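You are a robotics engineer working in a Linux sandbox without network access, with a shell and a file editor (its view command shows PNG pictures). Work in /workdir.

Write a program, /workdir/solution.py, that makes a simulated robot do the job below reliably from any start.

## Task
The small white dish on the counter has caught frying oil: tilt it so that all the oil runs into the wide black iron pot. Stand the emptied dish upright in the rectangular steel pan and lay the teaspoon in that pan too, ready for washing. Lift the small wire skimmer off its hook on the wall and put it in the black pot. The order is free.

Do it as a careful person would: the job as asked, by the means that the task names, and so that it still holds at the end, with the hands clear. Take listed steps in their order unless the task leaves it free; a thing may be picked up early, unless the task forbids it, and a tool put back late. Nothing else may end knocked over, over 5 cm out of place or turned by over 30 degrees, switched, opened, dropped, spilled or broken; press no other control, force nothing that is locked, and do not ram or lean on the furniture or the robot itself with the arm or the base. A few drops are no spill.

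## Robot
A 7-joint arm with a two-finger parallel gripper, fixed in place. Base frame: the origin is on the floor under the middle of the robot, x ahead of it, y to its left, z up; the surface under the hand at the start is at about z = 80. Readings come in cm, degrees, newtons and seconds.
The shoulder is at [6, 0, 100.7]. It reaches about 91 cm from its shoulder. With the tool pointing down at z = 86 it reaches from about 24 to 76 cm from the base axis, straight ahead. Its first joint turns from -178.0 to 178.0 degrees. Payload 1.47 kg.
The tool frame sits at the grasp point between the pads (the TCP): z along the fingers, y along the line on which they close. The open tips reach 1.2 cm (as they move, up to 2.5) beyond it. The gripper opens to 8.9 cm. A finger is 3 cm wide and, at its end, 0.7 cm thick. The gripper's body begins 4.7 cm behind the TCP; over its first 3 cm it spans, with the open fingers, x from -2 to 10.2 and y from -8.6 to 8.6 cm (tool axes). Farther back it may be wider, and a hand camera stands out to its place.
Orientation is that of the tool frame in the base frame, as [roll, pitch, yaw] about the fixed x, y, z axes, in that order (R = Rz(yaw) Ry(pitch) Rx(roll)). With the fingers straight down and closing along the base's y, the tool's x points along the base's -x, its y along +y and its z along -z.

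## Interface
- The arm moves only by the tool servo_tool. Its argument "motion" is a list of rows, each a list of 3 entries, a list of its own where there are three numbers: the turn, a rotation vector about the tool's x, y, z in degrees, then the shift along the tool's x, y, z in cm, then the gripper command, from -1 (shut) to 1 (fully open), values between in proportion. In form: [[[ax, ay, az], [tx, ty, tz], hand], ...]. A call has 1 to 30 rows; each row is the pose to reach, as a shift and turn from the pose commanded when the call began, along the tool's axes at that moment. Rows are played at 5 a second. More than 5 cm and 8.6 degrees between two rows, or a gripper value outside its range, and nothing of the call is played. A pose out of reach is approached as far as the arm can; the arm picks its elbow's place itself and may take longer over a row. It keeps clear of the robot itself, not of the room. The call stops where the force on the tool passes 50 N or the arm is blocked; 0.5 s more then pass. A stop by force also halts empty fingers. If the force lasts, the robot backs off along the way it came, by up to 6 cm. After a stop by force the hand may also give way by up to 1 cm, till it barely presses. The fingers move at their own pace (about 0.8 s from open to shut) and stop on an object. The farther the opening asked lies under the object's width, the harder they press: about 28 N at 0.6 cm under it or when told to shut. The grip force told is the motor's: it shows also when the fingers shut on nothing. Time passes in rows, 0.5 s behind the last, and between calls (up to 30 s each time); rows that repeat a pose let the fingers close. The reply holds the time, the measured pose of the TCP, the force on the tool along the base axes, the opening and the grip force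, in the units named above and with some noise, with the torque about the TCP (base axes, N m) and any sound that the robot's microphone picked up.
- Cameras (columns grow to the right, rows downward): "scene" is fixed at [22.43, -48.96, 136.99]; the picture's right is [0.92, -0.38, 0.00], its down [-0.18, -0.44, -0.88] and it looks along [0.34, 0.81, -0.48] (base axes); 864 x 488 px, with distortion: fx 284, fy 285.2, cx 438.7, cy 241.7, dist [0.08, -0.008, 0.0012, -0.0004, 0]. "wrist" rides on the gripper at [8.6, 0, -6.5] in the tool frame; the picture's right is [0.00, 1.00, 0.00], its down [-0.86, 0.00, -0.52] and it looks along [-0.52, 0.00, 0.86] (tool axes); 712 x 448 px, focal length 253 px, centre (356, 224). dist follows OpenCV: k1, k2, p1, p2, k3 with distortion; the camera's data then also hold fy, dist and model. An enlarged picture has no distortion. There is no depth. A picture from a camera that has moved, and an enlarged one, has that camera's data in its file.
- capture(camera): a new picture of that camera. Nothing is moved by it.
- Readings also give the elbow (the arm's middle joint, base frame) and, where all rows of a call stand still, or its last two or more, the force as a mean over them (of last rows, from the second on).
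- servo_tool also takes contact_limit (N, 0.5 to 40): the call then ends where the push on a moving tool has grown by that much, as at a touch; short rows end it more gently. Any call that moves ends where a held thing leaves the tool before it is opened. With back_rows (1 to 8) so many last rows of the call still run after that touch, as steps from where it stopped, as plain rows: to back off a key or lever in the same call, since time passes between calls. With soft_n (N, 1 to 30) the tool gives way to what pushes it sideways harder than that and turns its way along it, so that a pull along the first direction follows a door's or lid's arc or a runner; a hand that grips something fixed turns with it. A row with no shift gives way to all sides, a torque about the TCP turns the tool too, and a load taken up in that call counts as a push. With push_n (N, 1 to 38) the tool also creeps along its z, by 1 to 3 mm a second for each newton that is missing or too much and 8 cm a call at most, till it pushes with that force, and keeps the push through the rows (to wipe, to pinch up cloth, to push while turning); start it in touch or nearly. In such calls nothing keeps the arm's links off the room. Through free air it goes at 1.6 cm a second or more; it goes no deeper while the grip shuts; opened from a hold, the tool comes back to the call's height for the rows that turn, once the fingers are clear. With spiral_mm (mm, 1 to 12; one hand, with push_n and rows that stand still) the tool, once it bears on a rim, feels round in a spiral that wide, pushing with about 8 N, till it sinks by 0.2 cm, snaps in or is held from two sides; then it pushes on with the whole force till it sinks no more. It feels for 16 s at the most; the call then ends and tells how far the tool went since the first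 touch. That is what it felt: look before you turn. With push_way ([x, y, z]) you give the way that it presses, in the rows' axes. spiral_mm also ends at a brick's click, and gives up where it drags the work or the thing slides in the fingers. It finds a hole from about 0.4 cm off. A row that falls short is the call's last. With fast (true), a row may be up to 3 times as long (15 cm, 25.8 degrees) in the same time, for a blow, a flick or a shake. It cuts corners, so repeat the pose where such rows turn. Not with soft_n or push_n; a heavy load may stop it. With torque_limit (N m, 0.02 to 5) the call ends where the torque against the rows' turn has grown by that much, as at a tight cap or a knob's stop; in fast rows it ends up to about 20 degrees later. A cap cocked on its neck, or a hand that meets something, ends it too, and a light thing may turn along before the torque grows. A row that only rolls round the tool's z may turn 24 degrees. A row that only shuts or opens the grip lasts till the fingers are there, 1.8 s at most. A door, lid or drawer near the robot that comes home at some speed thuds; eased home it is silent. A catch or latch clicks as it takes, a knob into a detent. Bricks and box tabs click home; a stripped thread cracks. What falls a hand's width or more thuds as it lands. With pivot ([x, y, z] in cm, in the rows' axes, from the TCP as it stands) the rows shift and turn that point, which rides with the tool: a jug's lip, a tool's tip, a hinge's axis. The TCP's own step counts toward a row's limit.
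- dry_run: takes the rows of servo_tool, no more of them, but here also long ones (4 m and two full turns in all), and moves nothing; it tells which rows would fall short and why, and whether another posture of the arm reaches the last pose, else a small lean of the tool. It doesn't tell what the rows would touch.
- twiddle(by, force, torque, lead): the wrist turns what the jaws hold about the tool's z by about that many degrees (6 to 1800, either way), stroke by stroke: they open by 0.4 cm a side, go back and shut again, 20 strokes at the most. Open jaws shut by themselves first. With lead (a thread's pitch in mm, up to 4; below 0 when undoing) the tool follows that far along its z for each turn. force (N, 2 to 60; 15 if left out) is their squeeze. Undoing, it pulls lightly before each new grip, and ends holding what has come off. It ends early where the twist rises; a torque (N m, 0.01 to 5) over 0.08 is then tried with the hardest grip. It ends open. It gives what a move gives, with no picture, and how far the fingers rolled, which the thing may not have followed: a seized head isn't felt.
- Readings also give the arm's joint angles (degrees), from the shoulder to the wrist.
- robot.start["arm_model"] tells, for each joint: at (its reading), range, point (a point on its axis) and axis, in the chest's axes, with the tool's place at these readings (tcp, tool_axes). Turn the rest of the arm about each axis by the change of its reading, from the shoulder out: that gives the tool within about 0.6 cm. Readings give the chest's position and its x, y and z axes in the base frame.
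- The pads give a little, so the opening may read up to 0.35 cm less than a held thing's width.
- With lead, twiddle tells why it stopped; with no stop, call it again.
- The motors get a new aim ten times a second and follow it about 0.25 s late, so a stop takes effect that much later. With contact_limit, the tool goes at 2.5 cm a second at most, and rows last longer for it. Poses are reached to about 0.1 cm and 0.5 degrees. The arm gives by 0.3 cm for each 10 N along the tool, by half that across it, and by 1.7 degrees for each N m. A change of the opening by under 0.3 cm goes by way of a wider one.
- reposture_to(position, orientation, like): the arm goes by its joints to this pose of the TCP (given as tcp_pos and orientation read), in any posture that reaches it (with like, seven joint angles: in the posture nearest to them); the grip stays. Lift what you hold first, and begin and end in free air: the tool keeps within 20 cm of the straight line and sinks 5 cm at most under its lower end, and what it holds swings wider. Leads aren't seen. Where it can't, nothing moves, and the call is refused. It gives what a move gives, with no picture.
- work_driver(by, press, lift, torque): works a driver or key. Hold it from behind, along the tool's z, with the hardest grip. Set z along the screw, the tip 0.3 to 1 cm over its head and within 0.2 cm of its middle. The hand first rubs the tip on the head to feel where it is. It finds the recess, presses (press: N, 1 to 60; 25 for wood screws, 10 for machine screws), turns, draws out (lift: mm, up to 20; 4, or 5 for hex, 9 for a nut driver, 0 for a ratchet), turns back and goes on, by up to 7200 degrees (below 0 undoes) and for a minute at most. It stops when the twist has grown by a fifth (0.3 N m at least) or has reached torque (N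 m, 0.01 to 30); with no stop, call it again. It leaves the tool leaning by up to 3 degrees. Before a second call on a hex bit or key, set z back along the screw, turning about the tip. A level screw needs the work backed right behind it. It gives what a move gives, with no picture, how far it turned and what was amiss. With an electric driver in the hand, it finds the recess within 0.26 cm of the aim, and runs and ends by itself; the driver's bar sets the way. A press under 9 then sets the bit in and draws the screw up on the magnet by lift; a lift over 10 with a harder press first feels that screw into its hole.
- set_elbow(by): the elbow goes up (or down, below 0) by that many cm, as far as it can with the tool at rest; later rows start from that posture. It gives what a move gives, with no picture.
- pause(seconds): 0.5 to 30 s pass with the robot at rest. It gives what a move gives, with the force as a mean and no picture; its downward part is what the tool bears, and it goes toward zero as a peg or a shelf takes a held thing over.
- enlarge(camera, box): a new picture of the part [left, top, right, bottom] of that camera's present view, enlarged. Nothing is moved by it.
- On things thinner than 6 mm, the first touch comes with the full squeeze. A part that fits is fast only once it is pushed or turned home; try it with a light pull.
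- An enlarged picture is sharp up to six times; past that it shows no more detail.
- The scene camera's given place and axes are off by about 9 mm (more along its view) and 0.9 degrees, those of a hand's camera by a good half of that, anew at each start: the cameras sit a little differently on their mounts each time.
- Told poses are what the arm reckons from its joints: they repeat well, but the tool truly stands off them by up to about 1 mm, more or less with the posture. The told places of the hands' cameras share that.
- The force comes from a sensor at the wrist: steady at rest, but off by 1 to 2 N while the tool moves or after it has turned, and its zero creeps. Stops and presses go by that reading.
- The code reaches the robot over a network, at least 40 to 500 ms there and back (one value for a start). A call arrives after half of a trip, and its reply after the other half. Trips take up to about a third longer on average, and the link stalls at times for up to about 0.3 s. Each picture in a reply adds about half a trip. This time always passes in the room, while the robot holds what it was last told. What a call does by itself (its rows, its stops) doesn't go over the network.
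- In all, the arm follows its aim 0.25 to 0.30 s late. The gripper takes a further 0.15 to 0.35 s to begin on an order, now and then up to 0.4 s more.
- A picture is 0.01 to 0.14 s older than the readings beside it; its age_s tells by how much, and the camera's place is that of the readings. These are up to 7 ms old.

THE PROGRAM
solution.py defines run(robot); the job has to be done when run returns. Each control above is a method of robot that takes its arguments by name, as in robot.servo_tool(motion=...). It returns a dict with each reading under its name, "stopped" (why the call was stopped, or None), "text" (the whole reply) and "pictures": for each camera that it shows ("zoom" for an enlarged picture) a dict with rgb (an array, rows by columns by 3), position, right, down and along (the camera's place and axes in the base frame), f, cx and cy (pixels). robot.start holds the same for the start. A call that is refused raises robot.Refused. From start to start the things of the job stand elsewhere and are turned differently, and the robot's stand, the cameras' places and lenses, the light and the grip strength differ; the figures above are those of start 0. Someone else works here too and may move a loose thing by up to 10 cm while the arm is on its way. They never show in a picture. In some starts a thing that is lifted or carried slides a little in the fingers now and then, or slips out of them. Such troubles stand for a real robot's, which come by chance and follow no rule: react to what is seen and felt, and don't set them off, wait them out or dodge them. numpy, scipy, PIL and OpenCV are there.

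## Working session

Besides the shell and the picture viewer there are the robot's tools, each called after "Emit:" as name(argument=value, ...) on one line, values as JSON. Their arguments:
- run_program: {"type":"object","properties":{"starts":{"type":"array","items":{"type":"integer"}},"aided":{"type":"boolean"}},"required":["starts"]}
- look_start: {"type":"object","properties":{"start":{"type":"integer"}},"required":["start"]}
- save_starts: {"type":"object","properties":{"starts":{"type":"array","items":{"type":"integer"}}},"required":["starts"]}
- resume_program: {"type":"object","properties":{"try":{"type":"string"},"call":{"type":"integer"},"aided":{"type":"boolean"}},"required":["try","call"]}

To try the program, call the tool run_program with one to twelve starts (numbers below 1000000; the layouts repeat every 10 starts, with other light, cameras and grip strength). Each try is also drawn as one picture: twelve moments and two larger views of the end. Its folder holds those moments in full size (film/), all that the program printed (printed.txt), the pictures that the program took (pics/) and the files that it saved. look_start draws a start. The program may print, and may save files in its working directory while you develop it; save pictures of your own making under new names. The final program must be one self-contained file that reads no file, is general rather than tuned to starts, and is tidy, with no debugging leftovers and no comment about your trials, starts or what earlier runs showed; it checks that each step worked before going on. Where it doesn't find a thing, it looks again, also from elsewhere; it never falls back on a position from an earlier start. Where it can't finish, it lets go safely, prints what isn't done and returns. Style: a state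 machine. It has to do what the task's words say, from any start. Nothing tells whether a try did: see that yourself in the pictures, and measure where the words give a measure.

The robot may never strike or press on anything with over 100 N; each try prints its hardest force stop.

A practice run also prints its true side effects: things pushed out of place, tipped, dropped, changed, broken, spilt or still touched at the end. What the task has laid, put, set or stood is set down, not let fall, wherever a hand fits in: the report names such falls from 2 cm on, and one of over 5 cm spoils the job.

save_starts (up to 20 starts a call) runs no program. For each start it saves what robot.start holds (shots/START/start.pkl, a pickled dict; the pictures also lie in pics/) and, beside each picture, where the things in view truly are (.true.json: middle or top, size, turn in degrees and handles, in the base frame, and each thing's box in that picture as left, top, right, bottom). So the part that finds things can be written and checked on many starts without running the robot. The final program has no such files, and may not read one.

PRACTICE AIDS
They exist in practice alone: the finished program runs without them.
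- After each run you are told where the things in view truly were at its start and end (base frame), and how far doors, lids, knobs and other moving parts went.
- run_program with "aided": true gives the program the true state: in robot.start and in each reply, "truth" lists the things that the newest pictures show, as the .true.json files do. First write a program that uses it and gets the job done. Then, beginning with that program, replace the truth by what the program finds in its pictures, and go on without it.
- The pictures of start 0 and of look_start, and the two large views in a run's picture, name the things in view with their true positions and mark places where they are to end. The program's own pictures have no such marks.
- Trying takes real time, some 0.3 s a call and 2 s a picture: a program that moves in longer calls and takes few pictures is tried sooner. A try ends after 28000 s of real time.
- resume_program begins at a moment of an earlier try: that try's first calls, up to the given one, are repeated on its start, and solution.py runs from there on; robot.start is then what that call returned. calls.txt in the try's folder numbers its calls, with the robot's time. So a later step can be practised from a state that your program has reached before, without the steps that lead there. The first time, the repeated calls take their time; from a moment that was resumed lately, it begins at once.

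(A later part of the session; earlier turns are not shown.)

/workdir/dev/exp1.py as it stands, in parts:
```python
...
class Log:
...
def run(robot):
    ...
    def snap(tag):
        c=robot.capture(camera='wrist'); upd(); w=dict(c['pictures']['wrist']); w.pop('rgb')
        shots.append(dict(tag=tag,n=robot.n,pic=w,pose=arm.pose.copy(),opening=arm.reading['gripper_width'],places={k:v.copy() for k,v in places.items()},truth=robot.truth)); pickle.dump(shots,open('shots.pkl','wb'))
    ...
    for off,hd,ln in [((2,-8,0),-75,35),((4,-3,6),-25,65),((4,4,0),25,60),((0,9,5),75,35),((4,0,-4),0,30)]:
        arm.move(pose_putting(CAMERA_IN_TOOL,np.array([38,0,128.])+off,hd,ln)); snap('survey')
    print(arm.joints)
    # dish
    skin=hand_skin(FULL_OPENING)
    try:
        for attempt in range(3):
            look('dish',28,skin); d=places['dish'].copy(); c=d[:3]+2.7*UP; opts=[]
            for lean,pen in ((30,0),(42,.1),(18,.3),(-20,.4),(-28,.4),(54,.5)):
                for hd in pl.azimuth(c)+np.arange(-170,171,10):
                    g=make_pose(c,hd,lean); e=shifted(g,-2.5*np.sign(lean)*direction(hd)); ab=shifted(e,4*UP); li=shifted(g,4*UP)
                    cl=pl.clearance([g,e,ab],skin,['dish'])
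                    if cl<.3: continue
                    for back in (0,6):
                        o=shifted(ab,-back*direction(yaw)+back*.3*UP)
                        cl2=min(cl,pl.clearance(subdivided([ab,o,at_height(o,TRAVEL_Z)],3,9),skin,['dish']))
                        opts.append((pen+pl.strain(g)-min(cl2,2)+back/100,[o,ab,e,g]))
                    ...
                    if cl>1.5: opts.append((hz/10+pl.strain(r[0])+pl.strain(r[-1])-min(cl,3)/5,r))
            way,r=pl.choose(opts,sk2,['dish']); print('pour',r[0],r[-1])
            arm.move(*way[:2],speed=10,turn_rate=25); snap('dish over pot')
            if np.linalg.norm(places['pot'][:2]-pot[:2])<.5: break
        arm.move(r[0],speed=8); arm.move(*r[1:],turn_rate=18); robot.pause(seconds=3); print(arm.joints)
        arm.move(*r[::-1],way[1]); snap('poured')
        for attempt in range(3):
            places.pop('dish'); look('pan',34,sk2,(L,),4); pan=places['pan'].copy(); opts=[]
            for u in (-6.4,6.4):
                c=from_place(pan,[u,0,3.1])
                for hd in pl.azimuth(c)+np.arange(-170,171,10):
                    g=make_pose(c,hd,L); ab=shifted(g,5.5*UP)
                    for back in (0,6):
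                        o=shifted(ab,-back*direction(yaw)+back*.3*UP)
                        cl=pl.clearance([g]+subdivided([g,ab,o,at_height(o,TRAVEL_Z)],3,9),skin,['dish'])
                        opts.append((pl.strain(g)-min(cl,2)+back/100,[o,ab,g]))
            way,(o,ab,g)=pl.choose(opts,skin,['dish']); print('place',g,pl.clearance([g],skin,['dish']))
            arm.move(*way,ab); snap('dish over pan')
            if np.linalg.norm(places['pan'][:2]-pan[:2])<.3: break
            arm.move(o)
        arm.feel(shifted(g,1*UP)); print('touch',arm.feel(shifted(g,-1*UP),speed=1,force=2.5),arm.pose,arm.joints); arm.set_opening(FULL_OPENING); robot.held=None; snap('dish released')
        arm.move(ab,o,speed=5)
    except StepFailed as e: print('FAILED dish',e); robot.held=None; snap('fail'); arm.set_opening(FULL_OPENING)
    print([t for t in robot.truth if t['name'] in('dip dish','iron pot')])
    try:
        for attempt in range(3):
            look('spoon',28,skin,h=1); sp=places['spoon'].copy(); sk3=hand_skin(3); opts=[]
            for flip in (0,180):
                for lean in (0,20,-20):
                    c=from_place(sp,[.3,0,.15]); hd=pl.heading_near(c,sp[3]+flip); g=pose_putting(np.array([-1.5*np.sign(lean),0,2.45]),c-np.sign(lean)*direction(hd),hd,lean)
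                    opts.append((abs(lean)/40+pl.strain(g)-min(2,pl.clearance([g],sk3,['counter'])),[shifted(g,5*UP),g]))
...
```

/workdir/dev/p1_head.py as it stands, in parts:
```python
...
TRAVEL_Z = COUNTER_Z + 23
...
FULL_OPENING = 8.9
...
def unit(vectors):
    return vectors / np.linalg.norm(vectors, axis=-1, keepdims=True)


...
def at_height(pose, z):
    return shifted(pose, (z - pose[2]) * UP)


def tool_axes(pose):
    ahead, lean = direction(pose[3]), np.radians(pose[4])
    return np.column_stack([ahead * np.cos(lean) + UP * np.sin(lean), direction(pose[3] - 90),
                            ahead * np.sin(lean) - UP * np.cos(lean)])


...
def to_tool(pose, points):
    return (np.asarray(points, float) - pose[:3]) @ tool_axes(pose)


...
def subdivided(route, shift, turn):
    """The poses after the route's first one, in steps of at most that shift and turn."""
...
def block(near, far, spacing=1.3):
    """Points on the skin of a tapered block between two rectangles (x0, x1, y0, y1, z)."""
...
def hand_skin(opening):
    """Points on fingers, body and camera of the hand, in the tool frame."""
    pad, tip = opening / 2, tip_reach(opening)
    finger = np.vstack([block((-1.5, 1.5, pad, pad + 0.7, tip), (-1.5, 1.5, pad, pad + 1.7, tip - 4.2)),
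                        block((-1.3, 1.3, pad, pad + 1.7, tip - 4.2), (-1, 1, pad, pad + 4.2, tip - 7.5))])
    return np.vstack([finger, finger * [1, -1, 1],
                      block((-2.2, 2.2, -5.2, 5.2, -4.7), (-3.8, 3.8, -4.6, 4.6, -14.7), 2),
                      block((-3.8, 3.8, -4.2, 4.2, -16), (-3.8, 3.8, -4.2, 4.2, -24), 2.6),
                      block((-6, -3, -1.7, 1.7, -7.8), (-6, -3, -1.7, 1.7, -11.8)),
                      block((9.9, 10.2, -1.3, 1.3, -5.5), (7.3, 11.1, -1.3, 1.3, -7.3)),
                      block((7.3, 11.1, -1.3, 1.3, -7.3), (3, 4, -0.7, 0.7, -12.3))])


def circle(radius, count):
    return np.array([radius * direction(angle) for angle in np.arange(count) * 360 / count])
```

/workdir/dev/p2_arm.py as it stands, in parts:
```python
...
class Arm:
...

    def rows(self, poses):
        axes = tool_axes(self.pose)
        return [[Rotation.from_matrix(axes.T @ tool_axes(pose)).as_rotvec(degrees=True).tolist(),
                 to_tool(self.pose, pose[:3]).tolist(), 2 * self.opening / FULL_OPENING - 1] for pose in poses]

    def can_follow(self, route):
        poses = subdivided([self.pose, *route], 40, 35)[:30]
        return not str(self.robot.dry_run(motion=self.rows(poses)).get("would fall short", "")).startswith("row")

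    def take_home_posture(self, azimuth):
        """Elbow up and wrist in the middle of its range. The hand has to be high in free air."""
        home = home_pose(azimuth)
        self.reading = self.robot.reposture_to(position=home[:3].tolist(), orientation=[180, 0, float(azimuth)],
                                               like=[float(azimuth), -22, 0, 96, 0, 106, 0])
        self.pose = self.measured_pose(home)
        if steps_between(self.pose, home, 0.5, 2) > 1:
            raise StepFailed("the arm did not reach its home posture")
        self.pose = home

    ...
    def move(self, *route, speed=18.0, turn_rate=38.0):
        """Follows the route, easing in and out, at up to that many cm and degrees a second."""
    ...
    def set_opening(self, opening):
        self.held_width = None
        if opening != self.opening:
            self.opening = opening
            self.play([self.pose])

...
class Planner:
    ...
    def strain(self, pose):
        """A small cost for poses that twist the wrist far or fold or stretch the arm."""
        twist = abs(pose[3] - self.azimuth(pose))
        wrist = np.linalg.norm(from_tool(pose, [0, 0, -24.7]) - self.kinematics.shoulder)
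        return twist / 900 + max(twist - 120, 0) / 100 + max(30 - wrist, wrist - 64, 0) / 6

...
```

Emit:
run_program(starts=[1,2,5,6,9], aided=true)

```text
start 1: the program ran to its end; ended at 204 s after 97 calls; force stops 0; side effects: none; picture: runs/006_start1/film.png
truly, at the start (base frame, cm): dip dish middle [35.3, -0.8, 81.5], turned 5.0 degrees; iron pot middle [62.2, -4.7, 84.8], turned 156.0 degrees; steel pan middle [51.8, 31.2, 82.0], turned 90.0 degrees; teaspoon middle [26.0, 21.9, 80.7], turned -70.0 degrees; small skimmer middle [84.1, 15.0, 130.6], turned -90.0 degrees; dial middle [32.0, -16.0, 84.8], turned to 0.0 degrees (shut 0.0, open 355.0)
truly, at the end (base frame, cm): dip dish middle [51.9, 37.8, 81.9], turned 162.0 degrees; iron pot middle [62.2, -4.7, 84.8], turned 156.0 degrees; steel pan middle [51.8, 31.2, 82.0], turned 90.0 degrees; teaspoon middle [50.9, 28.2, 81.1], turned -63.0 degrees; small skimmer middle [62.6, -4.7, 84.7], turned -95.0 degrees; dial middle [32.0, -16.0, 84.8], turned to 0.0 degrees (shut 0.0, open 355.0); kitchen timer middle [32.0, -16.0, 81.7], turned -90.0 degrees
truly, parts that move: dial turns from 0 (shut) to 355 (open) degrees: 0 at the start, 0 to 0 on the way, 0 at the end; left fryer power button slides from 0 (shut) to 4 (open) mm: -0 at the start, -0 to -0 on the way, -0 at the end

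start 2: the program ran to its end; ended at 92 s after 60 calls; force stops 0; side effects: spilled 16 ml or g; used dish was dropped, not set down; something was spilt; picture: runs/006_start2/film.png
truly, at the start (base frame, cm): dip dish middle [27.2, 7.3, 81.5], turned -126.0 degrees; iron pot middle [60.5, -2.5, 84.8], turned 0.0 degrees; steel pan middle [48.9, 37.6, 82.0], turned -13.0 degrees; teaspoon middle [28.2, 21.7, 80.7], turned 107.0 degrees; small skimmer middle [84.1, 20.0, 130.6], turned -90.0 degrees; dial middle [32.0, -11.0, 84.8], turned to 0.0 degrees (shut 0.0, open 355.0); kitchen timer middle [32.0, -11.0, 81.7], turned -90.0 degrees
truly, at the end (base frame, cm): dip dish middle [28.9, 6.9, 81.5], turned -139.0 degrees; iron pot middle [60.5, -2.5, 84.8], turned 0.0 degrees; steel pan middle [48.9, 37.6, 82.0], turned -13.0 degrees; teaspoon middle [28.2, 21.7, 80.7], turned 107.0 degrees; small skimmer middle [61.1, -2.3, 84.7], turned -90.0 degrees; dial middle [32.0, -11.0, 84.8], turned to 0.0 degrees (shut 0.0, open 355.0); kitchen timer middle [32.0, -11.0, 81.7], turned -90.0 degrees
truly, parts that move: dial turns from 0 (shut) to 355 (open) degrees: 0 at the start, 0 to 0 on the way, 0 at the end

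start 5: the program ran to its end; ended at 204 s after 91 calls; force stops 0; side effects: used dish was dropped, not set down; picture: runs/006_start5/film.png
truly, at the start (base frame, cm): dip dish middle [58.7, 8.4, 81.5], turned 104.0 degrees; iron pot middle [65.5, -12.5, 84.8], turned 0.0 degrees; steel pan middle [49.5, 29.7, 82.0], turned -3.0 degrees; teaspoon middle [33.6, -7.7, 80.7], turned 79.0 degrees; small skimmer middle [89.1, 10.0, 130.6], turned -90.0 degrees
truly, at the end (base frame, cm): dip dish middle [45.2, 7.0, 81.5], turned -148.0 degrees; iron pot middle [65.5, -12.5, 84.8], turned 0.0 degrees; steel pan middle [49.5, 29.7, 82.0], turned -2.0 degrees; teaspoon middle [50.4, 29.2, 81.1], turned 13.0 degrees; small skimmer middle [66.0, -12.6, 84.7], turned -102.0 degrees; dial middle [37.0, -21.0, 84.8], turned to 0.0 degrees (shut 0.0, open 355.0); kitchen timer middle [37.0, -21.0, 81.7], turned -90.0 degrees
truly, parts that move: dial turns from 0 (shut) to 355 (open) degrees: 0 at the start, 0 to 0 on the way, 0 at the end; left fryer thermostat turns from 0 (shut) to 270 (open) degrees: 0 at the start, 0 to 0 on the way, 0 at the end

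start 6: the program ran to its end; ended at 192 s after 97 calls; force stops 0; side effects: none; picture: runs/006_start6/film.png
truly, at the start (base frame, cm): dip dish middle [40.8, -12.8, 81.5], turned 8.0 degrees; iron pot middle [41.0, -44.5, 84.8], turned -45.0 degrees; steel pan middle [51.9, 3.5, 82.0], turned 145.0 degrees; teaspoon middle [29.5, -19.7, 80.7], turned 176.0 degrees; small skimmer middle [73.6, -45.4, 130.6], turned -135.0 degrees
truly, at the end (base frame, cm): dip dish middle [46.7, 7.2, 81.9], turned 49.0 degrees; iron pot middle [41.0, -44.5, 84.8], turned -45.0 degrees; steel pan middle [51.9, 3.5, 82.0], turned 145.0 degrees; teaspoon middle [54.8, 1.5, 81.1], turned -71.0 degrees; small skimmer middle [41.3, -44.9, 84.7], turned -142.0 degrees; dial middle [14.8, -30.4, 84.8], turned to 0.0 degrees (shut 0.0, open 355.0); kitchen timer middle [14.8, -30.4, 81.7], turned -135.0 degrees
truly, parts that move: dial turns from 0 (shut) to 355 (open) degrees: 0 at the start, 0 to 0 on the way, 0 at the end

start 9: the program ran to its end; ended at 100 s after 58 calls; force stops 0; side effects: spilled 10 ml or g; used dish was dropped, not set down; something was spilt; picture: runs/006_start9/film.png
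truly, at the start (base frame, cm): dip dish middle [55.9, 25.4, 81.5], turned -2.0 degrees; iron pot middle [60.5, -7.5, 84.8], turned 0.0 degrees; steel pan middle [35.7, 26.7, 82.0], turned 5.0 degrees; teaspoon middle [36.5, 8.2, 80.7], turned 60.0 degrees; small skimmer middle [84.1, 15.0, 130.6], turned -90.0 degrees; dial middle [32.0, -16.0, 84.8], turned to 0.0 degrees (shut 0.0, open 355.0)
truly, at the end (base frame, cm): dip dish middle [55.7, 27.1, 81.5], turned -2.0 degrees; iron pot middle [60.5, -7.5, 84.8], turned 0.0 degrees; steel pan middle [35.7, 26.7, 82.0], turned 5.0 degrees; teaspoon middle [36.5, 8.2, 80.7], turned 60.0 degrees; small skimmer middle [61.0, -7.6, 84.7], turned -99.0 degrees; dial middle [32.0, -16.0, 84.8], turned to 0.0 degrees (shut 0.0, open 355.0); kitchen timer middle [32.0, -16.0, 81.7], turned -90.0 degrees
truly, parts that move: dial turns from 0 (shut) to 355 (open) degrees: 0 at the start, 0 to 0 on the way, 0 at the end
```

```bash
cd /workdir; for d in runs/00[6-9]* runs/010*; do echo == $d; cut -c1-190 $d/printed.txt | sed 's/ *$//' | grep -v -e 'force on the tool changed' -e '^\[' ; done
```

```text
== runs/006_start1
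every row is in reach
dish grasp [ 35.3   -0.8   82.7  -91.58  30.  ] 2.4540707856479003
touch False False [-18.8 -14.4  35.6 157.6 -27.9  47.2 128.5]
w 8.41
  # 21 in hand dish [-0.49  0.04  1.25] tilt 1 at [ 35.3   1.5 101.7] w 8.28 t 47.1
pour [ 62.72   1.53  94.7  -94.79  30.  ] [ 62.39  -2.41  97.25 -94.79 -60.  ]
place [51.8  37.6  83.1  59.37 30.  ] 0.3127872394496475
touch True [51.8  37.6  83.22 59.37 30.  ] [  3.9  26.4  33.6 124.6  -5.4   6.1 -22.9]
spoon [ 26.1   21.62  82.6  110.     0.  ]
True [ 26.1   21.62  82.46 110.     0.  ]
w 0.68
  # 53 in hand spoon [0.26 0.03 1.95] tilt 0 at [26.  21.9 87.7] w 0.68 t 117.0
lay [ 50.94  27.94  83.06 118.     0.  ] (np.float64(0.873288486245162), np.float64(-3.0), np.float64(0.0), 216)
touch True [ 50.94  27.94  83.06 118.     0.  ]
skimmer [ 83.12  14.81 131.6   10.86  90.  ]
  # 83 in hand skimmer [-0.97 -0.01  1.08] tilt 0 at [ 84.2  15.  132.4] w 0.76 t 175.4
snag False
touch True [0.   0.   0.22 0.   0.  ] [  8.2  24.4 -14.6 105.4   8.5  46.1  -5.9]
cpu 8.746306627 wall 231.22741866111755

== runs/006_start2
every row is in reach
dish grasp [  27.2     7.3    82.7  -101.06   30.  ] 2.4540707856479003
touch False False [-13.2 -25.2  52.8 159.9  -1.3  57.8 135. ]
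w 8.25
  # 21 in hand dish [-0.59  0.    1.08] tilt 0 at [ 27.7   9.7 101.8] w 8.25 t 38.7
would fall short: row 6, 7, 8, 9, 10, 11, 12, 13 (row 6: the arm is stretched; short by 2.0 cm and 97.0 degrees; another posture of the arm reaches th
would fall short: row 6, 7, 8, 9, 10, 11, 12, 13 (row 6: the arm is stretched; short by 2.0 cm and 97.0 degrees; another posture of the arm reaches th
would fall short: row 6, 7, 8, 9, 10, 11, 12, 13 (row 6: the arm is stretched; short by 2.0 cm and 97.0 degrees; another posture of the arm reaches th
would fall short: row 6, 7, 8, 9, 10, 11, 12, 13 (row 6: the arm is stretched; short by 1.9 cm and 90.0 degrees; another posture of the arm reaches th
would fall short: row 6, 7, 8, 9, 10, 11, 12, 13 (row 6: the arm is stretched; short by 1.9 cm and 90.0 degrees; another posture of the arm reaches th
would fall short: row 6, 7, 8, 9, 10, 11, 12, 13 (row 6: the arm is stretched; short by 1.9 cm and 90.0 degrees; another posture of the arm reaches th
FAILED dish there is no clear way to move
  # 30 servo_tool heard: thud [27.71, 9.73, 103.02] 8.87 ['heard: thud']
  # 30 servo_tool MOVED dish [ 27.7   9.7 101.8] [28.9  6.8 81.5] -139.0 0 tcp [27.71, 9.73, 103.02] 41.9
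FAILED spoon there is no clear way to move
skimmer [ 83.13  19.75 131.6   14.35  90.  ]
  # 46 in hand skimmer [-1.   -0.07  1.08] tilt 0 at [ 84.1  20.1 132.4] w 0.77 t 69.5
snag False
touch True [0.   0.   1.46 0.   0.  ] [ 12.2  20.3 -16.2 109.5   7.6  46.3  -5. ]
  # 55 in hand skimmer [-0.98 -0.22  2.27] tilt 83 at [61.1 -2.3 84.7] w 2.57 t 85.0
cpu 5.304078946 wall 103.34814167022705

== runs/006_start5
every row is in reach
dish grasp [ 58.7    8.4   82.7  -30.95  54.  ] 2.0447995707502336
touch False False [   9.3   17.7   10.9  131.2 -102.9   42.6  140. ]
w 8.4
  # 21 in hand dish [-0.99  0.04  0.71] tilt 0 at [ 56.5   9.7 101.8] w 8.4 t 47.2
pour [ 64.22 -18.62  90.7   78.14  54.  ] [ 65.03 -14.75  93.25  78.14 -36.  ]
FAILED dish there is no clear way to move
  # 35 servo_tool heard: thud [45.27, 7.14, 98.23] 8.89 ['heard: thud']
  # 35 servo_tool MOVED dish [45.3  7.1 97. ] [45.2  7.  81.5] -148.0 0 tcp [45.27, 7.14, 98.23] 86.0
spoon [33.66 -7.41 82.6  79.    0.  ]
True [33.66 -7.41 82.5  79.    0.  ]
w 0.64
  # 47 in hand spoon [-0.38  0.    1.98] tilt 0 at [33.6 -7.8 87.7] w 0.64 t 108.9
lay [50.76 29.22 83.1  13.    0.  ] (np.float64(3.5142307463056364), np.float64(0.0), np.float64(0.5), 352)
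touch True [50.76 29.22 83.06 13.    0.  ]
skimmer [ 88.11   9.88 131.6    6.86  90.  ]
  # 77 in hand skimmer [-1.01  0.03  1.06] tilt 0 at [ 89.2  10.  132.4] w 0.77 t 173.5
snag False
touch True [0.   0.   0.47 0.   0.  ] [-4.4 31.8 -9.1 92.8  6.2 50.9 -3.8]
cpu 8.752974779 wall 222.48339223861694

== runs/006_start6
every row is in reach
dish grasp [ 40.8  -12.8   82.7  -70.21  30.  ] 2.4540707856479003
touch False False [ -9.9  -8.5  -3.5 156.6 -62.4  28.9 112. ]
w 8.28
  # 21 in hand dish [-0.62  0.02  1.  ] tilt 0 at [ 39.9 -10.4 101.8] w 8.28 t 41.9
pour [ 36.09 -48.36  90.7   38.16  30.  ] [ 39.19 -45.92  93.25  38.16 -60.  ]
place [ 46.66   7.17  83.1  -29.99  30.  ] 0.47664207366469846
touch True [ 46.66   7.17  83.14 -29.99  30.  ] [ -3.2  -3.5  15.7 151.3 -64.8  20.8 101.8]
spoon [ 29.2  -19.68  82.6   -4.     0.  ]
True [ 29.2  -19.68  82.5   -4.     0.  ]
w 0.64
  # 53 in hand spoon [0.28 0.02 2.03] tilt 1 at [ 29.5 -19.7  87.7] w 0.64 t 107.9
lay [ 54.86   1.21  83.1  109.     0.  ] (np.float64(0.873288486245162), np.float64(-3.0), np.float64(0.0), 216)
touch True [ 54.86   1.21  83.1  109.     0.  ]
skimmer [ 72.77 -44.84 131.6  -33.9   90.  ]
  # 83 in hand skimmer [-0.99 -0.03  1.06] tilt 0 at [ 73.7 -45.4 132.4] w 0.76 t 165.3
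snag False
touch True [0.   0.   0.22 0.   0.  ] [-38.3  24.9 -15.2 104.8   8.6  46.4  -5.5]
cpu 6.353324014 wall 217.69248056411743

== runs/006_start9
every row is in reach
dish grasp [ 55.9   25.4   82.7  176.97 -28.  ] 1.6673498533007394
touch False False [  35.4   19.    -8.4  125.5  -46.1   16.  -106.2]
w 8.28
  # 22 in hand dish [ 0.57 -0.04  1.09] tilt 0 at [ 53.4  25.5 101.8] w 8.28 t 42.4
would fall short: row 6, 7, 8, 9, 10, 11, 12, 13, 14, 15 (row 6: joint 7 at its end (1 is at the shoulder); short by 1.9 cm and 125.0 degrees; another
would fall short: row 6, 7, 8, 9, 10, 11, 12, 13, 14, 15 (row 6: joint 7 at its end (1 is at the shoulder); short by 1.7 cm and 113.0 degrees; another
would fall short: row 6, 7, 8, 9, 10, 11, 12, 13, 14, 15, 16 (row 6: joint 7 at its end (1 is at the shoulder); short by 1.6 cm and 121.0 degrees; ano
FAILED dish there is no clear way to move
  # 28 servo_tool heard: thud [53.4, 25.53, 103.01] 8.88 ['heard: thud']
  # 28 servo_tool MOVED dish [ 53.4  25.5 101.8] [55.7 27.1 81.5] -2.0 0 tcp [53.4, 25.53, 103.01] 45.1
FAILED spoon there is no clear way to move
skimmer [ 83.12  14.81 131.6   10.87  90.  ]
  # 44 in hand skimmer [-1.01 -0.01  1.  ] tilt 0 at [ 84.1  15.  132.4] w 0.76 t 75.9
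snag False
touch True [0.   0.   0.32 0.   0.  ] [  7.1  22.  -16.4 109.1   8.8  45.   -6.1]
cpu 3.839010405 wall 99.83624458312988

== runs/010*cut: 'runs/010*/printed.txt': No such file or directory
```

```bash
cd /workdir; python3 - <<'EOF'
s=open('dev/p2_arm.py').read()
i=s.index('    def rows('); j=s.index('    def take_home_posture')
s=s[:i]+'''    def rows(self, poses):
        axes, rows, turn = tool_axes(self.pose), [], np.zeros(3)
        for pose in poses:
            before, turn = turn, Rotation.from_matrix(axes.T @ tool_axes(pose)).as_rotvec(degrees=True)
            if np.linalg.norm(turn - before) > 180:
                turn = turn - 360 * unit(turn)
            rows.append([turn.tolist(), to_tool(self.pose, pose[:3]).tolist(), 2 * self.opening / FULL_OPENING - 1])
        return rows

    def can_follow(self, route):
        return "would fall short" not in self.robot.dry_run(motion=self.rows(subdivided([self.pose, *route], 20, 20)[:30]))

'''+s[j:]
open('dev/p2_arm.py','w').write(s)
s=open('dev/p1_head.py').read()
i=s.index('    finger = np.vstack'); j=s.index('def circle')
s=s[:i]+'''    finger = np.vstack([block((-1.5, 1.5, pad, pad + 0.7, tip), (-1.5, 1.5, pad, pad + 1.4, tip - 1.2)),
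                        block((-1.5, 1.5, pad, pad + 1.4, tip - 2.2), (-1.5, 1.5, pad, pad + 1.4, tip - 4.2)),
                        block((-1.3, 1.3, pad, pad + 2.0, tip - 5.0), (-1, 1, pad, pad + 4.2, tip - 8.2))])
    return np.vstack([finger, finger * [1, -1, 1],
                      block((-2.2, 2.2, -5.2, 5.2, -5.2), (-3.8, 3.8, -4.6, 4.6, -15.5), 2),
                      block((-3.8, 3.8, -4.2, 4.2, -17), (-3.8, 3.8, -4.2, 4.2, -24), 2.6),
                      block((-6, -3, -1.7, 1.7, -8.3), (-6, -3, -1.7, 1.7, -12.7)),
                      block((9.9, 10.2, -1.3, 1.3, -6.2), (7.3, 11.1, -1.3, 1.3, -8.2)),
                      block((7.3, 11.1, -1.3, 1.3, -8.5), (3, 4.2, -0.7, 0.7, -13.2))])


'''+s[j:]
open('dev/p1_head.py','w').write(s)
s=open('dev/exp1.py').read()
s=s.replace(",(54,.5))",")").replace("snap('fail'); arm.set_opening(FULL_OPENING)","snap('fail'); robot.capture(camera='scene'); arm.held_width or (arm.set_opening(FULL_OPENING), arm.move(at_height(arm.pose,max(TRAVEL_Z,arm.pose[2]))), snap('fail2'))")
s=s.replace("for u in (-6.4,6.4)","for u in (-6.4,6.4,-5.2,5.2)").replace("opts.append((pl.strain(g)-min(cl,2)+back/100,[o,ab,g]))","opts.append((pl.strain(g)-min(cl,1)-abs(u)*.4+back/100,[o,ab,g]))")
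open('dev/exp1.py','w').write(s)
EOF
cat dev/p1_head.py dev/p2_arm.py dev/exp1.py > solution.py; python3 -c "import solution"
```

```text
(no output)
```

Emit:
run_program(starts=[3,4,7,8,10,11,12,13,14,15,16,19], aided=true)

```text
start 3: the program ran to its end; ended at 111 s after 71 calls; force stops 0; side effects: none; picture: runs/007_start3/film.png
truly, at the start (base frame, cm): dip dish middle [47.0, 5.0, 81.5], turned -90.0 degrees; iron pot middle [60.5, -12.5, 84.8], turned 0.0 degrees; steel pan middle [37.6, 24.6, 82.0], turned -1.0 degrees; teaspoon middle [28.4, -3.9, 80.7], turned 20.0 degrees; small skimmer middle [84.1, 10.0, 130.6], turned -90.0 degrees; dial middle [32.0, -21.0, 84.8], turned to 0.0 degrees (shut 0.0, open 355.0)
truly, at the end (base frame, cm): dip dish middle [45.0, 6.0, 81.5], turned -91.0 degrees; iron pot middle [60.5, -12.5, 84.8], turned 0.0 degrees; steel pan middle [37.6, 24.6, 82.0], turned -1.0 degrees; teaspoon middle [37.8, -3.2, 80.7], turned 22.0 degrees; small skimmer middle [61.1, -12.8, 84.9], turned -102.0 degrees; dial middle [32.0, -21.0, 84.8], turned to 0.0 degrees (shut 0.0, open 355.0); kitchen timer middle [32.0, -21.0, 81.7], turned -90.0 degrees
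truly, parts that move: dial turns from 0 (shut) to 355 (open) degrees: 0 at the start, 0 to 0 on the way, 0 at the end

start 4: the program ran to its end; ended at 167 s after 97 calls; force stops 0; side effects: none; picture: runs/007_start4/film.png
truly, at the start (base frame, cm): dip dish middle [47.0, 10.0, 81.5], turned -90.0 degrees; iron pot middle [60.5, -7.5, 84.8], turned 0.0 degrees; steel pan middle [34.8, 30.2, 82.0], turned 39.0 degrees; teaspoon middle [30.2, 2.9, 80.7], turned -170.0 degrees; small skimmer middle [84.1, 15.0, 130.6], turned -90.0 degrees; dial middle [32.0, -16.0, 84.8], turned to 0.0 degrees (shut 0.0, open 355.0)
truly, at the end (base frame, cm): dip dish middle [38.8, 33.7, 81.9], turned -87.0 degrees; iron pot middle [60.5, -7.5, 84.8], turned 0.0 degrees; steel pan middle [34.8, 30.2, 82.0], turned 40.0 degrees; teaspoon middle [31.8, 27.6, 81.1], turned -104.0 degrees; small skimmer middle [61.1, -7.6, 84.8], turned -98.0 degrees; dial middle [32.0, -16.0, 84.8], turned to 0.0 degrees (shut 0.0, open 355.0); kitchen timer middle [32.0, -16.0, 81.7], turned -90.0 degrees
truly, parts that move: dial turns from 0 (shut) to 355 (open) degrees: 0 at the start, 0 to 0 on the way, 0 at the end; left fryer power button slides from 0 (shut) to 4 (open) mm: -0 at the start, -0 to -0 on the way, -0 at the end

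start 7: the program ran to its end; ended at 204 s after 97 calls; force stops 0; side effects: none; picture: runs/007_start7/film.png
truly, at the start (base frame, cm): dip dish middle [52.0, 5.0, 81.5], turned -90.0 degrees; iron pot middle [65.5, -12.5, 84.8], turned 0.0 degrees; steel pan middle [46.7, 23.9, 82.0], turned 0.0 degrees; teaspoon middle [34.2, -1.8, 80.7], turned 179.0 degrees; small skimmer middle [89.1, 10.0, 130.6], turned -90.0 degrees; dial middle [37.0, -21.0, 84.8], turned to 0.0 degrees (shut 0.0, open 355.0)
truly, at the end (base frame, cm): dip dish middle [51.9, 23.9, 81.9], turned -29.0 degrees; iron pot middle [59.4, -14.0, 84.8], turned 0.0 degrees; steel pan middle [46.7, 23.9, 82.0], turned 0.0 degrees; teaspoon middle [42.8, 23.9, 81.1], turned -144.0 degrees; small skimmer middle [59.9, -14.1, 84.8], turned -105.0 degrees; dial middle [37.0, -21.0, 84.8], turned to 0.0 degrees (shut 0.0, open 355.0); kitchen timer middle [37.0, -21.0, 81.7], turned -90.0 degrees
truly, parts that move: dial turns from 0 (shut) to 355 (open) degrees: 0 at the start, 0 to 0 on the way, 0 at the end

start 8: the program ran to its end; ended at 186 s after 97 calls; force stops 0; side effects: none; picture: runs/007_start8/film.png
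truly, at the start (base frame, cm): dip dish middle [47.0, 15.0, 81.5], turned -90.0 degrees; iron pot middle [60.5, -2.5, 84.8], turned 0.0 degrees; steel pan middle [35.0, 32.1, 82.0], turned -171.0 degrees; teaspoon middle [31.6, 9.8, 80.7], turned -147.0 degrees; small skimmer middle [84.1, 20.0, 130.6], turned -90.0 degrees; dial middle [32.0, -11.0, 84.8], turned to 0.0 degrees (shut 0.0, open 355.0)
truly, at the end (base frame, cm): dip dish middle [40.2, 33.1, 81.9], turned -123.0 degrees; iron pot middle [60.5, -2.5, 84.8], turned 0.0 degrees; steel pan middle [35.0, 32.1, 82.0], turned -171.0 degrees; teaspoon middle [31.5, 31.5, 81.1], turned -131.0 degrees; small skimmer middle [60.9, -2.4, 84.5], turned -91.0 degrees; dial middle [32.0, -11.0, 84.8], turned to 0.0 degrees (shut 0.0, open 355.0); kitchen timer middle [32.0, -11.0, 81.7], turned -90.0 degrees
truly, parts that move: dial turns from 0 (shut) to 355 (open) degrees: 0 at the start, 0 to 0 on the way, 0 at the end; left fryer power button slides from 0 (shut) to 4 (open) mm: -0 at the start, -0 to -0 on the way, -0 at the end

start 10: the program ran to its end; ended at 196 s after 97 calls; force stops 0; side effects: none; picture: runs/007_start10/film.png
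truly, at the start (base frame, cm): dip dish middle [47.0, 20.0, 81.5], turned -90.0 degrees; iron pot middle [60.5, 2.5, 84.8], turned 0.0 degrees; steel pan middle [41.8, 39.0, 82.0], turned -25.0 degrees; teaspoon middle [31.8, 12.1, 80.7], turned -10.0 degrees; small skimmer middle [84.1, 25.0, 130.6], turned -90.0 degrees; dial middle [32.0, -6.0, 84.8], turned to 0.0 degrees (shut 0.0, open 355.0); kitchen timer middle [32.0, -6.0, 81.7], turned -90.0 degrees
truly, at the end (base frame, cm): dip dish middle [37.1, 41.2, 81.9], turned 97.0 degrees; iron pot middle [60.5, 2.5, 84.8], turned 0.0 degrees; steel pan middle [41.8, 39.0, 82.0], turned -25.0 degrees; teaspoon middle [45.5, 37.3, 81.1], turned 15.0 degrees; small skimmer middle [61.1, 2.5, 84.8], turned -85.0 degrees; dial middle [32.0, -6.0, 84.8], turned to 0.0 degrees (shut 0.0, open 355.0); kitchen timer middle [32.0, -6.0, 81.7], turned -90.0 degrees
truly, parts that move: dial turns from 0 (shut) to 355 (open) degrees: 0 at the start, 0 to 0 on the way, 0 at the end

start 11: the program ran to its end; ended at 176 s after 97 calls; force stops 0; side effects: none; picture: runs/007_start11/film.png
truly, at the start (base frame, cm): dip dish middle [35.3, -0.8, 81.5], turned 5.0 degrees; iron pot middle [62.2, -4.7, 84.8], turned 156.0 degrees; steel pan middle [51.8, 31.2, 82.0], turned 90.0 degrees; teaspoon middle [26.0, 21.9, 80.7], turned -70.0 degrees; small skimmer middle [84.1, 15.0, 130.6], turned -90.0 degrees; dial middle [32.0, -16.0, 84.8], turned to 0.0 degrees (shut 0.0, open 355.0)
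truly, at the end (base frame, cm): dip dish middle [51.8, 36.6, 81.9], turned 135.0 degrees; iron pot middle [62.2, -4.7, 84.8], turned 156.0 degrees; steel pan middle [51.8, 31.2, 82.0], turned 90.0 degrees; teaspoon middle [50.8, 27.7, 81.1], turned -62.0 degrees; small skimmer middle [62.7, -4.7, 84.8], turned -94.0 degrees; dial middle [32.0, -16.0, 84.8], turned to 0.0 degrees (shut 0.0, open 355.0); kitchen timer middle [32.0, -16.0, 81.7], turned -90.0 degrees
truly, parts that move: dial turns from 0 (shut) to 355 (open) degrees: 0 at the start, 0 to 0 on the way, 0 at the end; left fryer power button slides from 0 (shut) to 4 (open) mm: -0 at the start, -0 to -0 on the way, -0 at the end

start 12: the program ran to its end; ended at 209 s after 98 calls; force stops 0; side effects: none; picture: runs/007_start12/film.png
truly, at the start (base frame, cm): dip dish middle [27.2, 7.3, 81.5], turned -126.0 degrees; iron pot middle [60.5, -2.5, 84.8], turned 0.0 degrees; steel pan middle [48.9, 37.6, 82.0], turned -13.0 degrees; teaspoon middle [28.2, 21.7, 80.7], turned 107.0 degrees; small skimmer middle [84.1, 20.0, 130.6], turned -90.0 degrees; dial middle [32.0, -11.0, 84.8], turned to 0.0 degrees (shut 0.0, open 355.0); kitchen timer middle [32.0, -11.0, 81.7], turned -90.0 degrees
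truly, at the end (base frame, cm): dip dish middle [42.7, 39.0, 81.9], turned -8.0 degrees; iron pot middle [60.5, -2.5, 84.8], turned 0.0 degrees; steel pan middle [48.9, 37.6, 82.0], turned -13.0 degrees; teaspoon middle [51.4, 34.9, 81.1], turned -173.0 degrees; small skimmer middle [60.9, -2.6, 84.6], turned -92.0 degrees; dial middle [32.0, -11.0, 84.8], turned to 0.0 degrees (shut 0.0, open 355.0); kitchen timer middle [32.0, -11.0, 81.7], turned -90.0 degrees
truly, parts that move: dial turns from 0 (shut) to 355 (open) degrees: 0 at the start, 0 to 0 on the way, 0 at the end; left fryer power button slides from 0 (shut) to 4 (open) mm: -0 at the start, -0 to -0 on the way, -0 at the end

start 13: the program ran to its end; ended at 177 s after 97 calls; force stops 0; side effects: none; picture: runs/007_start13/film.png
truly, at the start (base frame, cm): dip dish middle [47.0, 5.0, 81.5], turned -90.0 degrees; iron pot middle [60.5, -12.5, 84.8], turned 0.0 degrees; steel pan middle [37.6, 24.6, 82.0], turned -1.0 degrees; teaspoon middle [28.4, -3.9, 80.7], turned 20.0 degrees; small skimmer middle [84.1, 10.0, 130.6], turned -90.0 degrees; dial middle [32.0, -21.0, 84.8], turned to 0.0 degrees (shut 0.0, open 355.0)
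truly, at the end (base frame, cm): dip dish middle [42.8, 24.5, 81.9], turned -133.0 degrees; iron pot middle [60.5, -12.5, 84.8], turned 0.0 degrees; steel pan middle [37.6, 24.6, 82.0], turned -1.0 degrees; teaspoon middle [33.4, 24.5, 81.1], turned 38.0 degrees; small skimmer middle [60.9, -12.6, 84.7], turned -104.0 degrees; dial middle [32.0, -21.0, 84.8], turned to 0.0 degrees (shut 0.0, open 355.0); kitchen timer middle [32.0, -21.0, 81.7], turned -90.0 degrees
truly, parts that move: dial turns from 0 (shut) to 355 (open) degrees: 0 at the start, 0 to 0 on the way, 0 at the end

start 14: the program ran to its end; ended at 174 s after 97 calls; force stops 0; side effects: none; picture: runs/007_start14/film.png
truly, at the start (base frame, cm): dip dish middle [47.0, 10.0, 81.5], turned -90.0 degrees; iron pot middle [60.5, -7.5, 84.8], turned 0.0 degrees; steel pan middle [34.8, 30.2, 82.0], turned 39.0 degrees; teaspoon middle [30.2, 2.9, 80.7], turned -170.0 degrees; small skimmer middle [84.1, 15.0, 130.6], turned -90.0 degrees; dial middle [32.0, -16.0, 84.8], turned to 0.0 degrees (shut 0.0, open 355.0)
truly, at the end (base frame, cm): dip dish middle [39.7, 34.3, 81.9], turned -72.0 degrees; iron pot middle [60.5, -7.5, 84.8], turned 0.0 degrees; steel pan middle [34.8, 30.2, 82.0], turned 40.0 degrees; teaspoon middle [32.4, 28.8, 81.1], turned -104.0 degrees; small skimmer middle [61.0, -7.5, 84.7], turned -97.0 degrees; dial middle [32.0, -16.0, 84.8], turned to 0.0 degrees (shut 0.0, open 355.0); kitchen timer middle [32.0, -16.0, 81.7], turned -90.0 degrees
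truly, parts that move: dial turns from 0 (shut) to 355 (open) degrees: 0 at the start, 0 to 0 on the way, 0 at the end; left fryer power button slides from 0 (shut) to 4 (open) mm: -0 at the start, -0 to -0 on the way, -0 at the end

start 15: the program ran to its end; ended at 178 s after 97 calls; force stops 0; side effects: none; picture: runs/007_start15/film.png
truly, at the start (base frame, cm): dip dish middle [58.7, 8.4, 81.5], turned 104.0 degrees; iron pot middle [65.5, -12.5, 84.8], turned 0.0 degrees; steel pan middle [49.5, 29.7, 82.0], turned -3.0 degrees; teaspoon middle [33.6, -7.7, 80.7], turned 79.0 degrees; small skimmer middle [89.1, 10.0, 130.6], turned -90.0 degrees
truly, at the end (base frame, cm): dip dish middle [55.9, 29.4, 81.9], turned 115.0 degrees; iron pot middle [65.5, -12.5, 84.8], turned 0.0 degrees; steel pan middle [49.5, 29.7, 82.0], turned -3.0 degrees; teaspoon middle [51.5, 27.0, 81.9], turned 148.0 degrees; small skimmer middle [66.0, -12.6, 84.7], turned -102.0 degrees; dial middle [38.6, -21.2, 84.8], turned to 0.0 degrees (shut 0.0, open 355.0); kitchen timer middle [38.6, -21.2, 81.7], turned -94.0 degrees
truly, parts that move: dial turns from 0 (shut) to 355 (open) degrees: 0 at the start, 0 to 0 on the way, 0 at the end; left fryer power button slides from 0 (shut) to 4 (open) mm: -0 at the start, -0 to -0 on the way, -0 at the end; left fryer thermostat turns from 0 (shut) to 270 (open) degrees: 0 at the start, 0 to 0 on the way, 0 at the end

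start 16: the program ran to its end; ended at 192 s after 97 calls; force stops 0; side effects: none; picture: runs/007_start16/film.png
truly, at the start (base frame, cm): dip dish middle [40.8, -12.8, 81.5], turned 8.0 degrees; iron pot middle [41.0, -44.5, 84.8], turned -45.0 degrees; steel pan middle [51.9, 3.5, 82.0], turned 145.0 degrees; teaspoon middle [29.5, -19.7, 80.7], turned 176.0 degrees; small skimmer middle [73.6, -45.4, 130.6], turned -135.0 degrees
truly, at the end (base frame, cm): dip dish middle [56.2, 0.6, 81.9], turned -11.0 degrees; iron pot middle [41.0, -44.5, 84.8], turned -45.0 degrees; steel pan middle [51.9, 3.5, 82.0], turned 145.0 degrees; teaspoon middle [48.9, 5.5, 81.1], turned -175.0 degrees; small skimmer middle [41.4, -44.8, 84.7], turned -142.0 degrees; dial middle [14.8, -30.4, 84.8], turned to 0.0 degrees (shut 0.0, open 355.0); kitchen timer middle [14.8, -30.4, 81.7], turned -135.0 degrees
truly, parts that move: dial turns from 0 (shut) to 355 (open) degrees: 0 at the start, 0 to 0 on the way, 0 at the end

start 19: the program ran to its end; ended at 193 s after 100 calls; force stops 0; side effects: none; picture: runs/007_start19/film.png
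truly, at the start (base frame, cm): dip dish middle [55.9, 25.4, 81.5], turned -2.0 degrees; iron pot middle [60.5, -7.5, 84.8], turned 0.0 degrees; steel pan middle [35.7, 26.7, 82.0], turned 5.0 degrees; teaspoon middle [36.5, 8.2, 80.7], turned 60.0 degrees; small skimmer middle [84.1, 15.0, 130.6], turned -90.0 degrees; dial middle [32.0, -16.0, 84.8], turned to 0.0 degrees (shut 0.0, open 355.0)
truly, at the end (base frame, cm): dip dish middle [40.9, 27.2, 81.9], turned -52.0 degrees; iron pot middle [60.5, -7.5, 84.8], turned 0.0 degrees; steel pan middle [35.7, 26.7, 82.0], turned 5.0 degrees; teaspoon middle [31.8, 26.4, 81.1], turned 45.0 degrees; small skimmer middle [60.9, -7.7, 84.7], turned -98.0 degrees; dial middle [32.0, -16.0, 84.8], turned to 0.0 degrees (shut 0.0, open 355.0); kitchen timer middle [32.0, -16.0, 81.7], turned -90.0 degrees
truly, parts that move: dial turns from 0 (shut) to 355 (open) degrees: 0 at the start, 0 to 0 on the way, 0 at the end
```

```bash
cd /workdir; for d in runs/007*; do echo == $d; cut -c1-190 $d/printed.txt | sed 's/ *$//' | grep -v 'force on the tool changed' | grep -e '#' -e FAIL -e short -e 'dish grasp' ; done
```

```text
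== runs/007_start10
dish grasp [ 47.    20.    82.7  -83.98  30.  ] 2.102357623166903
  # 21 in hand dish [-0.6  -0.04  1.07] tilt 0 at [ 46.8  22.5 101.8] w 8.4 t 42.2
  # 53 in hand spoon [-0.27  0.02  1.99] tilt 0 at [31.8 12.1 87.7] w 0.65 t 112.9
  # 83 in hand skimmer [-1.02 -0.05  1.06] tilt 0 at [ 84.1  25.  132.4] w 0.76 t 168.8
  # 92 in hand skimmer [-0.85  0.03  1.7 ] tilt 83 at [61.1  2.5 84.8] w 2.43 t 187.2
== runs/007_start11
dish grasp [ 35.3   -0.8   82.7  -91.58  30.  ] 2.4540707856479003
  # 21 in hand dish [-0.59 -0.02  1.08] tilt 0 at [ 35.4   1.7 101.8] w 8.39 t 39.7
  # 53 in hand spoon [0.3  0.03 2.05] tilt 0 at [26.1 21.9 87.7] w 0.66 t 102.3
  # 83 in hand skimmer [-1.02 -0.14  1.01] tilt 0 at [ 84.1  15.2 132.4] w 0.74 t 151.2
== runs/007_start12
dish grasp [  27.2     7.3    82.7  -100.98   30.  ] 2.4540707856479003
  # 21 in hand dish [-0.59  0.    1.09] tilt 0 at [ 27.7   9.7 101.8] w 8.24 t 43.7
  # 54 in hand spoon [-0.26 -0.02  2.04] tilt 0 at [28.2 21.7 87.7] w 0.68 t 119.2
  # 84 in hand skimmer [-0.98  0.08  1.06] tilt 0 at [ 84.2  19.9 132.4] w 0.75 t 180.9
== runs/007_start13
dish grasp [ 47.     5.    82.7  -23.03  30.  ] 2.4540707856479003
  # 21 in hand dish [-0.65 -0.02  1.07] tilt 0 at [ 44.7   6.  101.8] w 8.4 t 37.6
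  # 39 in hand dish [-0.8   0.06  1.33] tilt 0 at [42.8 24.5 81.9] w 8.88 t 79.7
  # 53 in hand spoon [0.18 0.01 2.48] tilt 1 at [28.4 -3.9 87.7] w 0.6 t 103.0
  # 59 in hand spoon [-0.24 -0.    2.47] tilt 6 at [33.3 24.5 86.7] w 0.6 t 111.1
  # 83 in hand skimmer [-1.03 -0.01  1.07] tilt 0 at [ 84.2  10.  132.3] w 0.75 t 152.2
== runs/007_start14
dish grasp [ 47.    10.    82.7  -16.27  30.  ] 2.4540707856479003
  # 21 in hand dish [-0.57  0.03  1.19] tilt 1 at [ 44.7  10.7 101.7] w 8.25 t 36.8
  # 32 in hand dish [-1.26 -0.07  1.71] tilt 12 at [ 35.1  14.7 104.2] w 8.25 t 65.6
  # 39 in hand dish [-1.31 -0.06  2.17] tilt 0 at [39.7 34.3 81.9] w 8.87 t 77.1
  # 53 in hand spoon [1.17 0.06 2.17] tilt 4 at [30.7  3.  87.7] w 0.59 t 99.5
  # 61 in hand spoon [1.43 0.08 2.04] tilt 6 at [32.4 28.7 81.7] w 0.59 t 111.1
  # 63 in hand spoon [1.66 0.05 2.46] tilt 5 at [32.4 28.8 81.1] w 1.8 t 113.5
  # 83 in hand skimmer [-1.07  0.11  1.07] tilt 0 at [ 84.2  14.9 132.3] w 0.77 t 149.8
  # 86 in hand skimmer [-1.31  0.04  0.96] tilt 77 at [ 60.6  -7.6 110.9] w 0.77 t 156.4
  # 92 in hand skimmer [-1.02 -0.04  2.41] tilt 84 at [61.  -7.5 84.7] w 2.52 t 166.1
== runs/007_start15
dish grasp [ 58.7    8.4   82.7  -50.95  42.  ] 1.7246838403948461
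  # 21 in hand dish [-0.83  0.02  0.92] tilt 0 at [ 51.1  10.3 101.8] w 8.24 t 38.2
  # 49 servo_tool MOVED spoon [33.6 -7.7 80.7] [ 33.7 -13.8  81.7] 80.0 22 tcp [33.68, -7.4, 83.11] 97.2
  # 50 servo_tool MOVED spoon [ 33.7 -13.8  81.7] [ 34.4 -13.8  82.4] 86.0 42 tcp [33.76, -7.39, 82.91] 98.4
  # 51 servo_tool MOVED spoon [ 34.4 -13.8  82.4] [ 34.3 -13.9  81.8] 86.0 37 tcp [33.63, -7.42, 83.05] 99.8
  # 52 servo_tool MOVED spoon [ 34.3 -13.9  81.8] [ 34.8 -13.8  82. ] 95.0 34 tcp [33.71, -7.49, 83.36] 101.3
  # 52 servo_tool MOVED dial [ 37.  -21.   84.8] [ 38.6 -21.2  84.8] None None tcp [33.71, -7.49, 83.36] 101.3
  # 52 servo_tool MOVED kitchen timer [ 37.  -21.   81.7] [ 38.6 -21.2  81.7] -94.0 0 tcp [33.71, -7.49, 83.36] 101.3
  # 53 in hand spoon [-6.08  2.15  1.77] tilt 51 at [ 34.6 -13.8  88.3] w 0.29 t 103.5
  # 61 in hand spoon [-6.01  1.9   0.76] tilt 53 at [51.6 27.8 83.4] w 0.29 t 115.3
  # 63 in hand spoon [-6.42  1.21  2.24] tilt 15 at [51.5 27.  81.9] w 1.8 t 117.6
  # 83 in hand skimmer [-1.    0.03  1.08] tilt 0 at [ 89.2  10.  132.4] w 0.76 t 154.2
== runs/007_start16
dish grasp [ 40.8  -12.8   82.7  -70.19  30.  ] 2.4540707856479003
  # 21 in hand dish [-0.61  0.    1.05] tilt 0 at [ 40.  -10.4 101.8] w 8.29 t 41.8
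  # 53 in hand spoon [0.29 0.03 1.95] tilt 1 at [ 29.5 -19.7  87.7] w 0.67 t 111.1
  # 83 in hand skimmer [-1.05 -0.12  0.98] tilt 0 at [ 73.7 -45.3 132.3] w 0.77 t 164.6
  # 92 in hand skimmer [-0.89 -0.16  1.18] tilt 85 at [ 41.4 -44.8  84.7] w 2.43 t 182.9
== runs/007_start19
dish grasp [ 55.9   25.4   82.7  176.97 -28.  ] 1.6669159693135218
  # 22 in hand dish [ 0.58 -0.03  1.05] tilt 0 at [ 53.4  25.5 101.8] w 8.29 t 44.1
  # 56 in hand spoon [-0.22  0.06  1.99] tilt 1 at [36.6  8.2 87.7] w 0.67 t 120.4
  # 86 in hand skimmer [-1.04  0.11  1.06] tilt 0 at [ 84.2  14.9 132.4] w 0.76 t 167.9
== runs/007_start3
dish grasp [ 47.     5.    82.7  -23.05  30.  ] 2.4540707856479003
  # 21 servo_tool stopped in row 11: the held thing left the tool; the commanded pose is now the measured one [44.67, 6.02, 90.81] 0.0 []
  # 21 in hand dish [-4.41 -0.08  8.2 ] tilt 0 at [45.   6.  81.5] w 0.0 t 34.2
FAILED dish it has slipped out of the fingers
  # 34 servo_tool MOVED spoon [28.4 -3.9 80.7] [37.8 -3.2 80.7] 22.0 0 tcp [29.14, -3.62, 83.31] 51.1
FAILED spoon the fingers shut to 0.0 cm
  # 57 in hand skimmer [-0.97 -0.03  0.97] tilt 0 at [ 84.1  10.  132.4] w 0.75 t 87.0
  # 65 in hand skimmer [-1.01 -0.03  0.54] tilt 76 at [ 60.9 -12.6  86. ] w 0.75 t 101.8
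  # 66 in hand skimmer [-0.85  0.12  1.66] tilt 82 at [ 61.1 -12.8  84.9] w 2.52 t 103.0
== runs/007_start4
dish grasp [ 47.    10.    82.7  -16.29  30.  ] 2.4540707856479003
  # 21 in hand dish [-0.52 -0.01  1.09] tilt 0 at [ 44.7  10.7 101.8] w 8.37 t 35.4
  # 24 in hand dish [-0.52 -0.01  0.8 ] tilt 0 at [ 61.3 -13.7 102. ] w 8.37 t 42.0
  # 27 in hand dish [-0.73  0.04  0.94] tilt 90 at [ 61.  -10.9  95.4] w 8.32 t 51.1
  # 29 in hand dish [-0.96 -0.01  1.22] tilt 7 at [ 61.3 -13.9 101.5] w 8.24 t 58.8
  # 35 in hand dish [-1.41 -0.1   1.94] tilt 12 at [38.6 33.6 86.2] w 8.24 t 69.3
  # 39 in hand dish [-1.52 -0.17  2.39] tilt 0 at [38.8 33.7 81.9] w 8.88 t 74.1
  # 53 in hand spoon [0.69 0.05 2.29] tilt 0 at [30.2  2.9 87.7] w 0.65 t 95.5
  # 83 in hand skimmer [-1.    0.02  1.08] tilt 0 at [ 84.2  15.  132.4] w 0.76 t 143.2
  # 92 in hand skimmer [-0.8   0.01  1.32] tilt 82 at [61.1 -7.6 84.8] w 2.43 t 159.2
== runs/007_start7
dish grasp [ 52.     5.    82.7  -13.77  30.  ] 2.4540707856479003
  # 16 servo_tool MOVED pot [ 65.5 -12.5  84.8] [ 59.4 -14.   84.8] 0.0 0 tcp [49.61, 5.59, 86.68] 31.0
  # 21 in hand dish [-0.65  0.03  1.01] tilt 0 at [ 49.5   5.6 101.8] w 8.28 t 43.4
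  # 53 in hand spoon [0.28 0.06 1.91] tilt 1 at [34.2 -1.8 87.8] w 0.68 t 116.7
  # 83 in hand skimmer [-0.99  0.08  1.06] tilt 0 at [ 89.2   9.9 132.4] w 0.76 t 174.3
== runs/007_start8
dish grasp [47.   15.   82.7  -9.91 30.  ] 2.4540707856479003
  # 21 in hand dish [-0.62 -0.06  1.02] tilt 0 at [ 44.6  15.5 101.8] w 8.32 t 38.4
  # 39 in hand dish [-0.82 -0.15  1.23] tilt 0 at [40.2 33.1 81.9] w 8.88 t 82.8
  # 53 in hand spoon [ 0.59 -0.03  2.25] tilt 1 at [31.5  9.8 87.7] w 0.64 t 107.4
  # 83 in hand skimmer [-1.03 -0.11  0.95] tilt 0 at [ 84.   20.1 132.4] w 0.77 t 159.8
  # 92 in hand skimmer [-1.06 -0.17  1.27] tilt 84 at [60.9 -2.4 84.5] w 2.43 t 177.5
```

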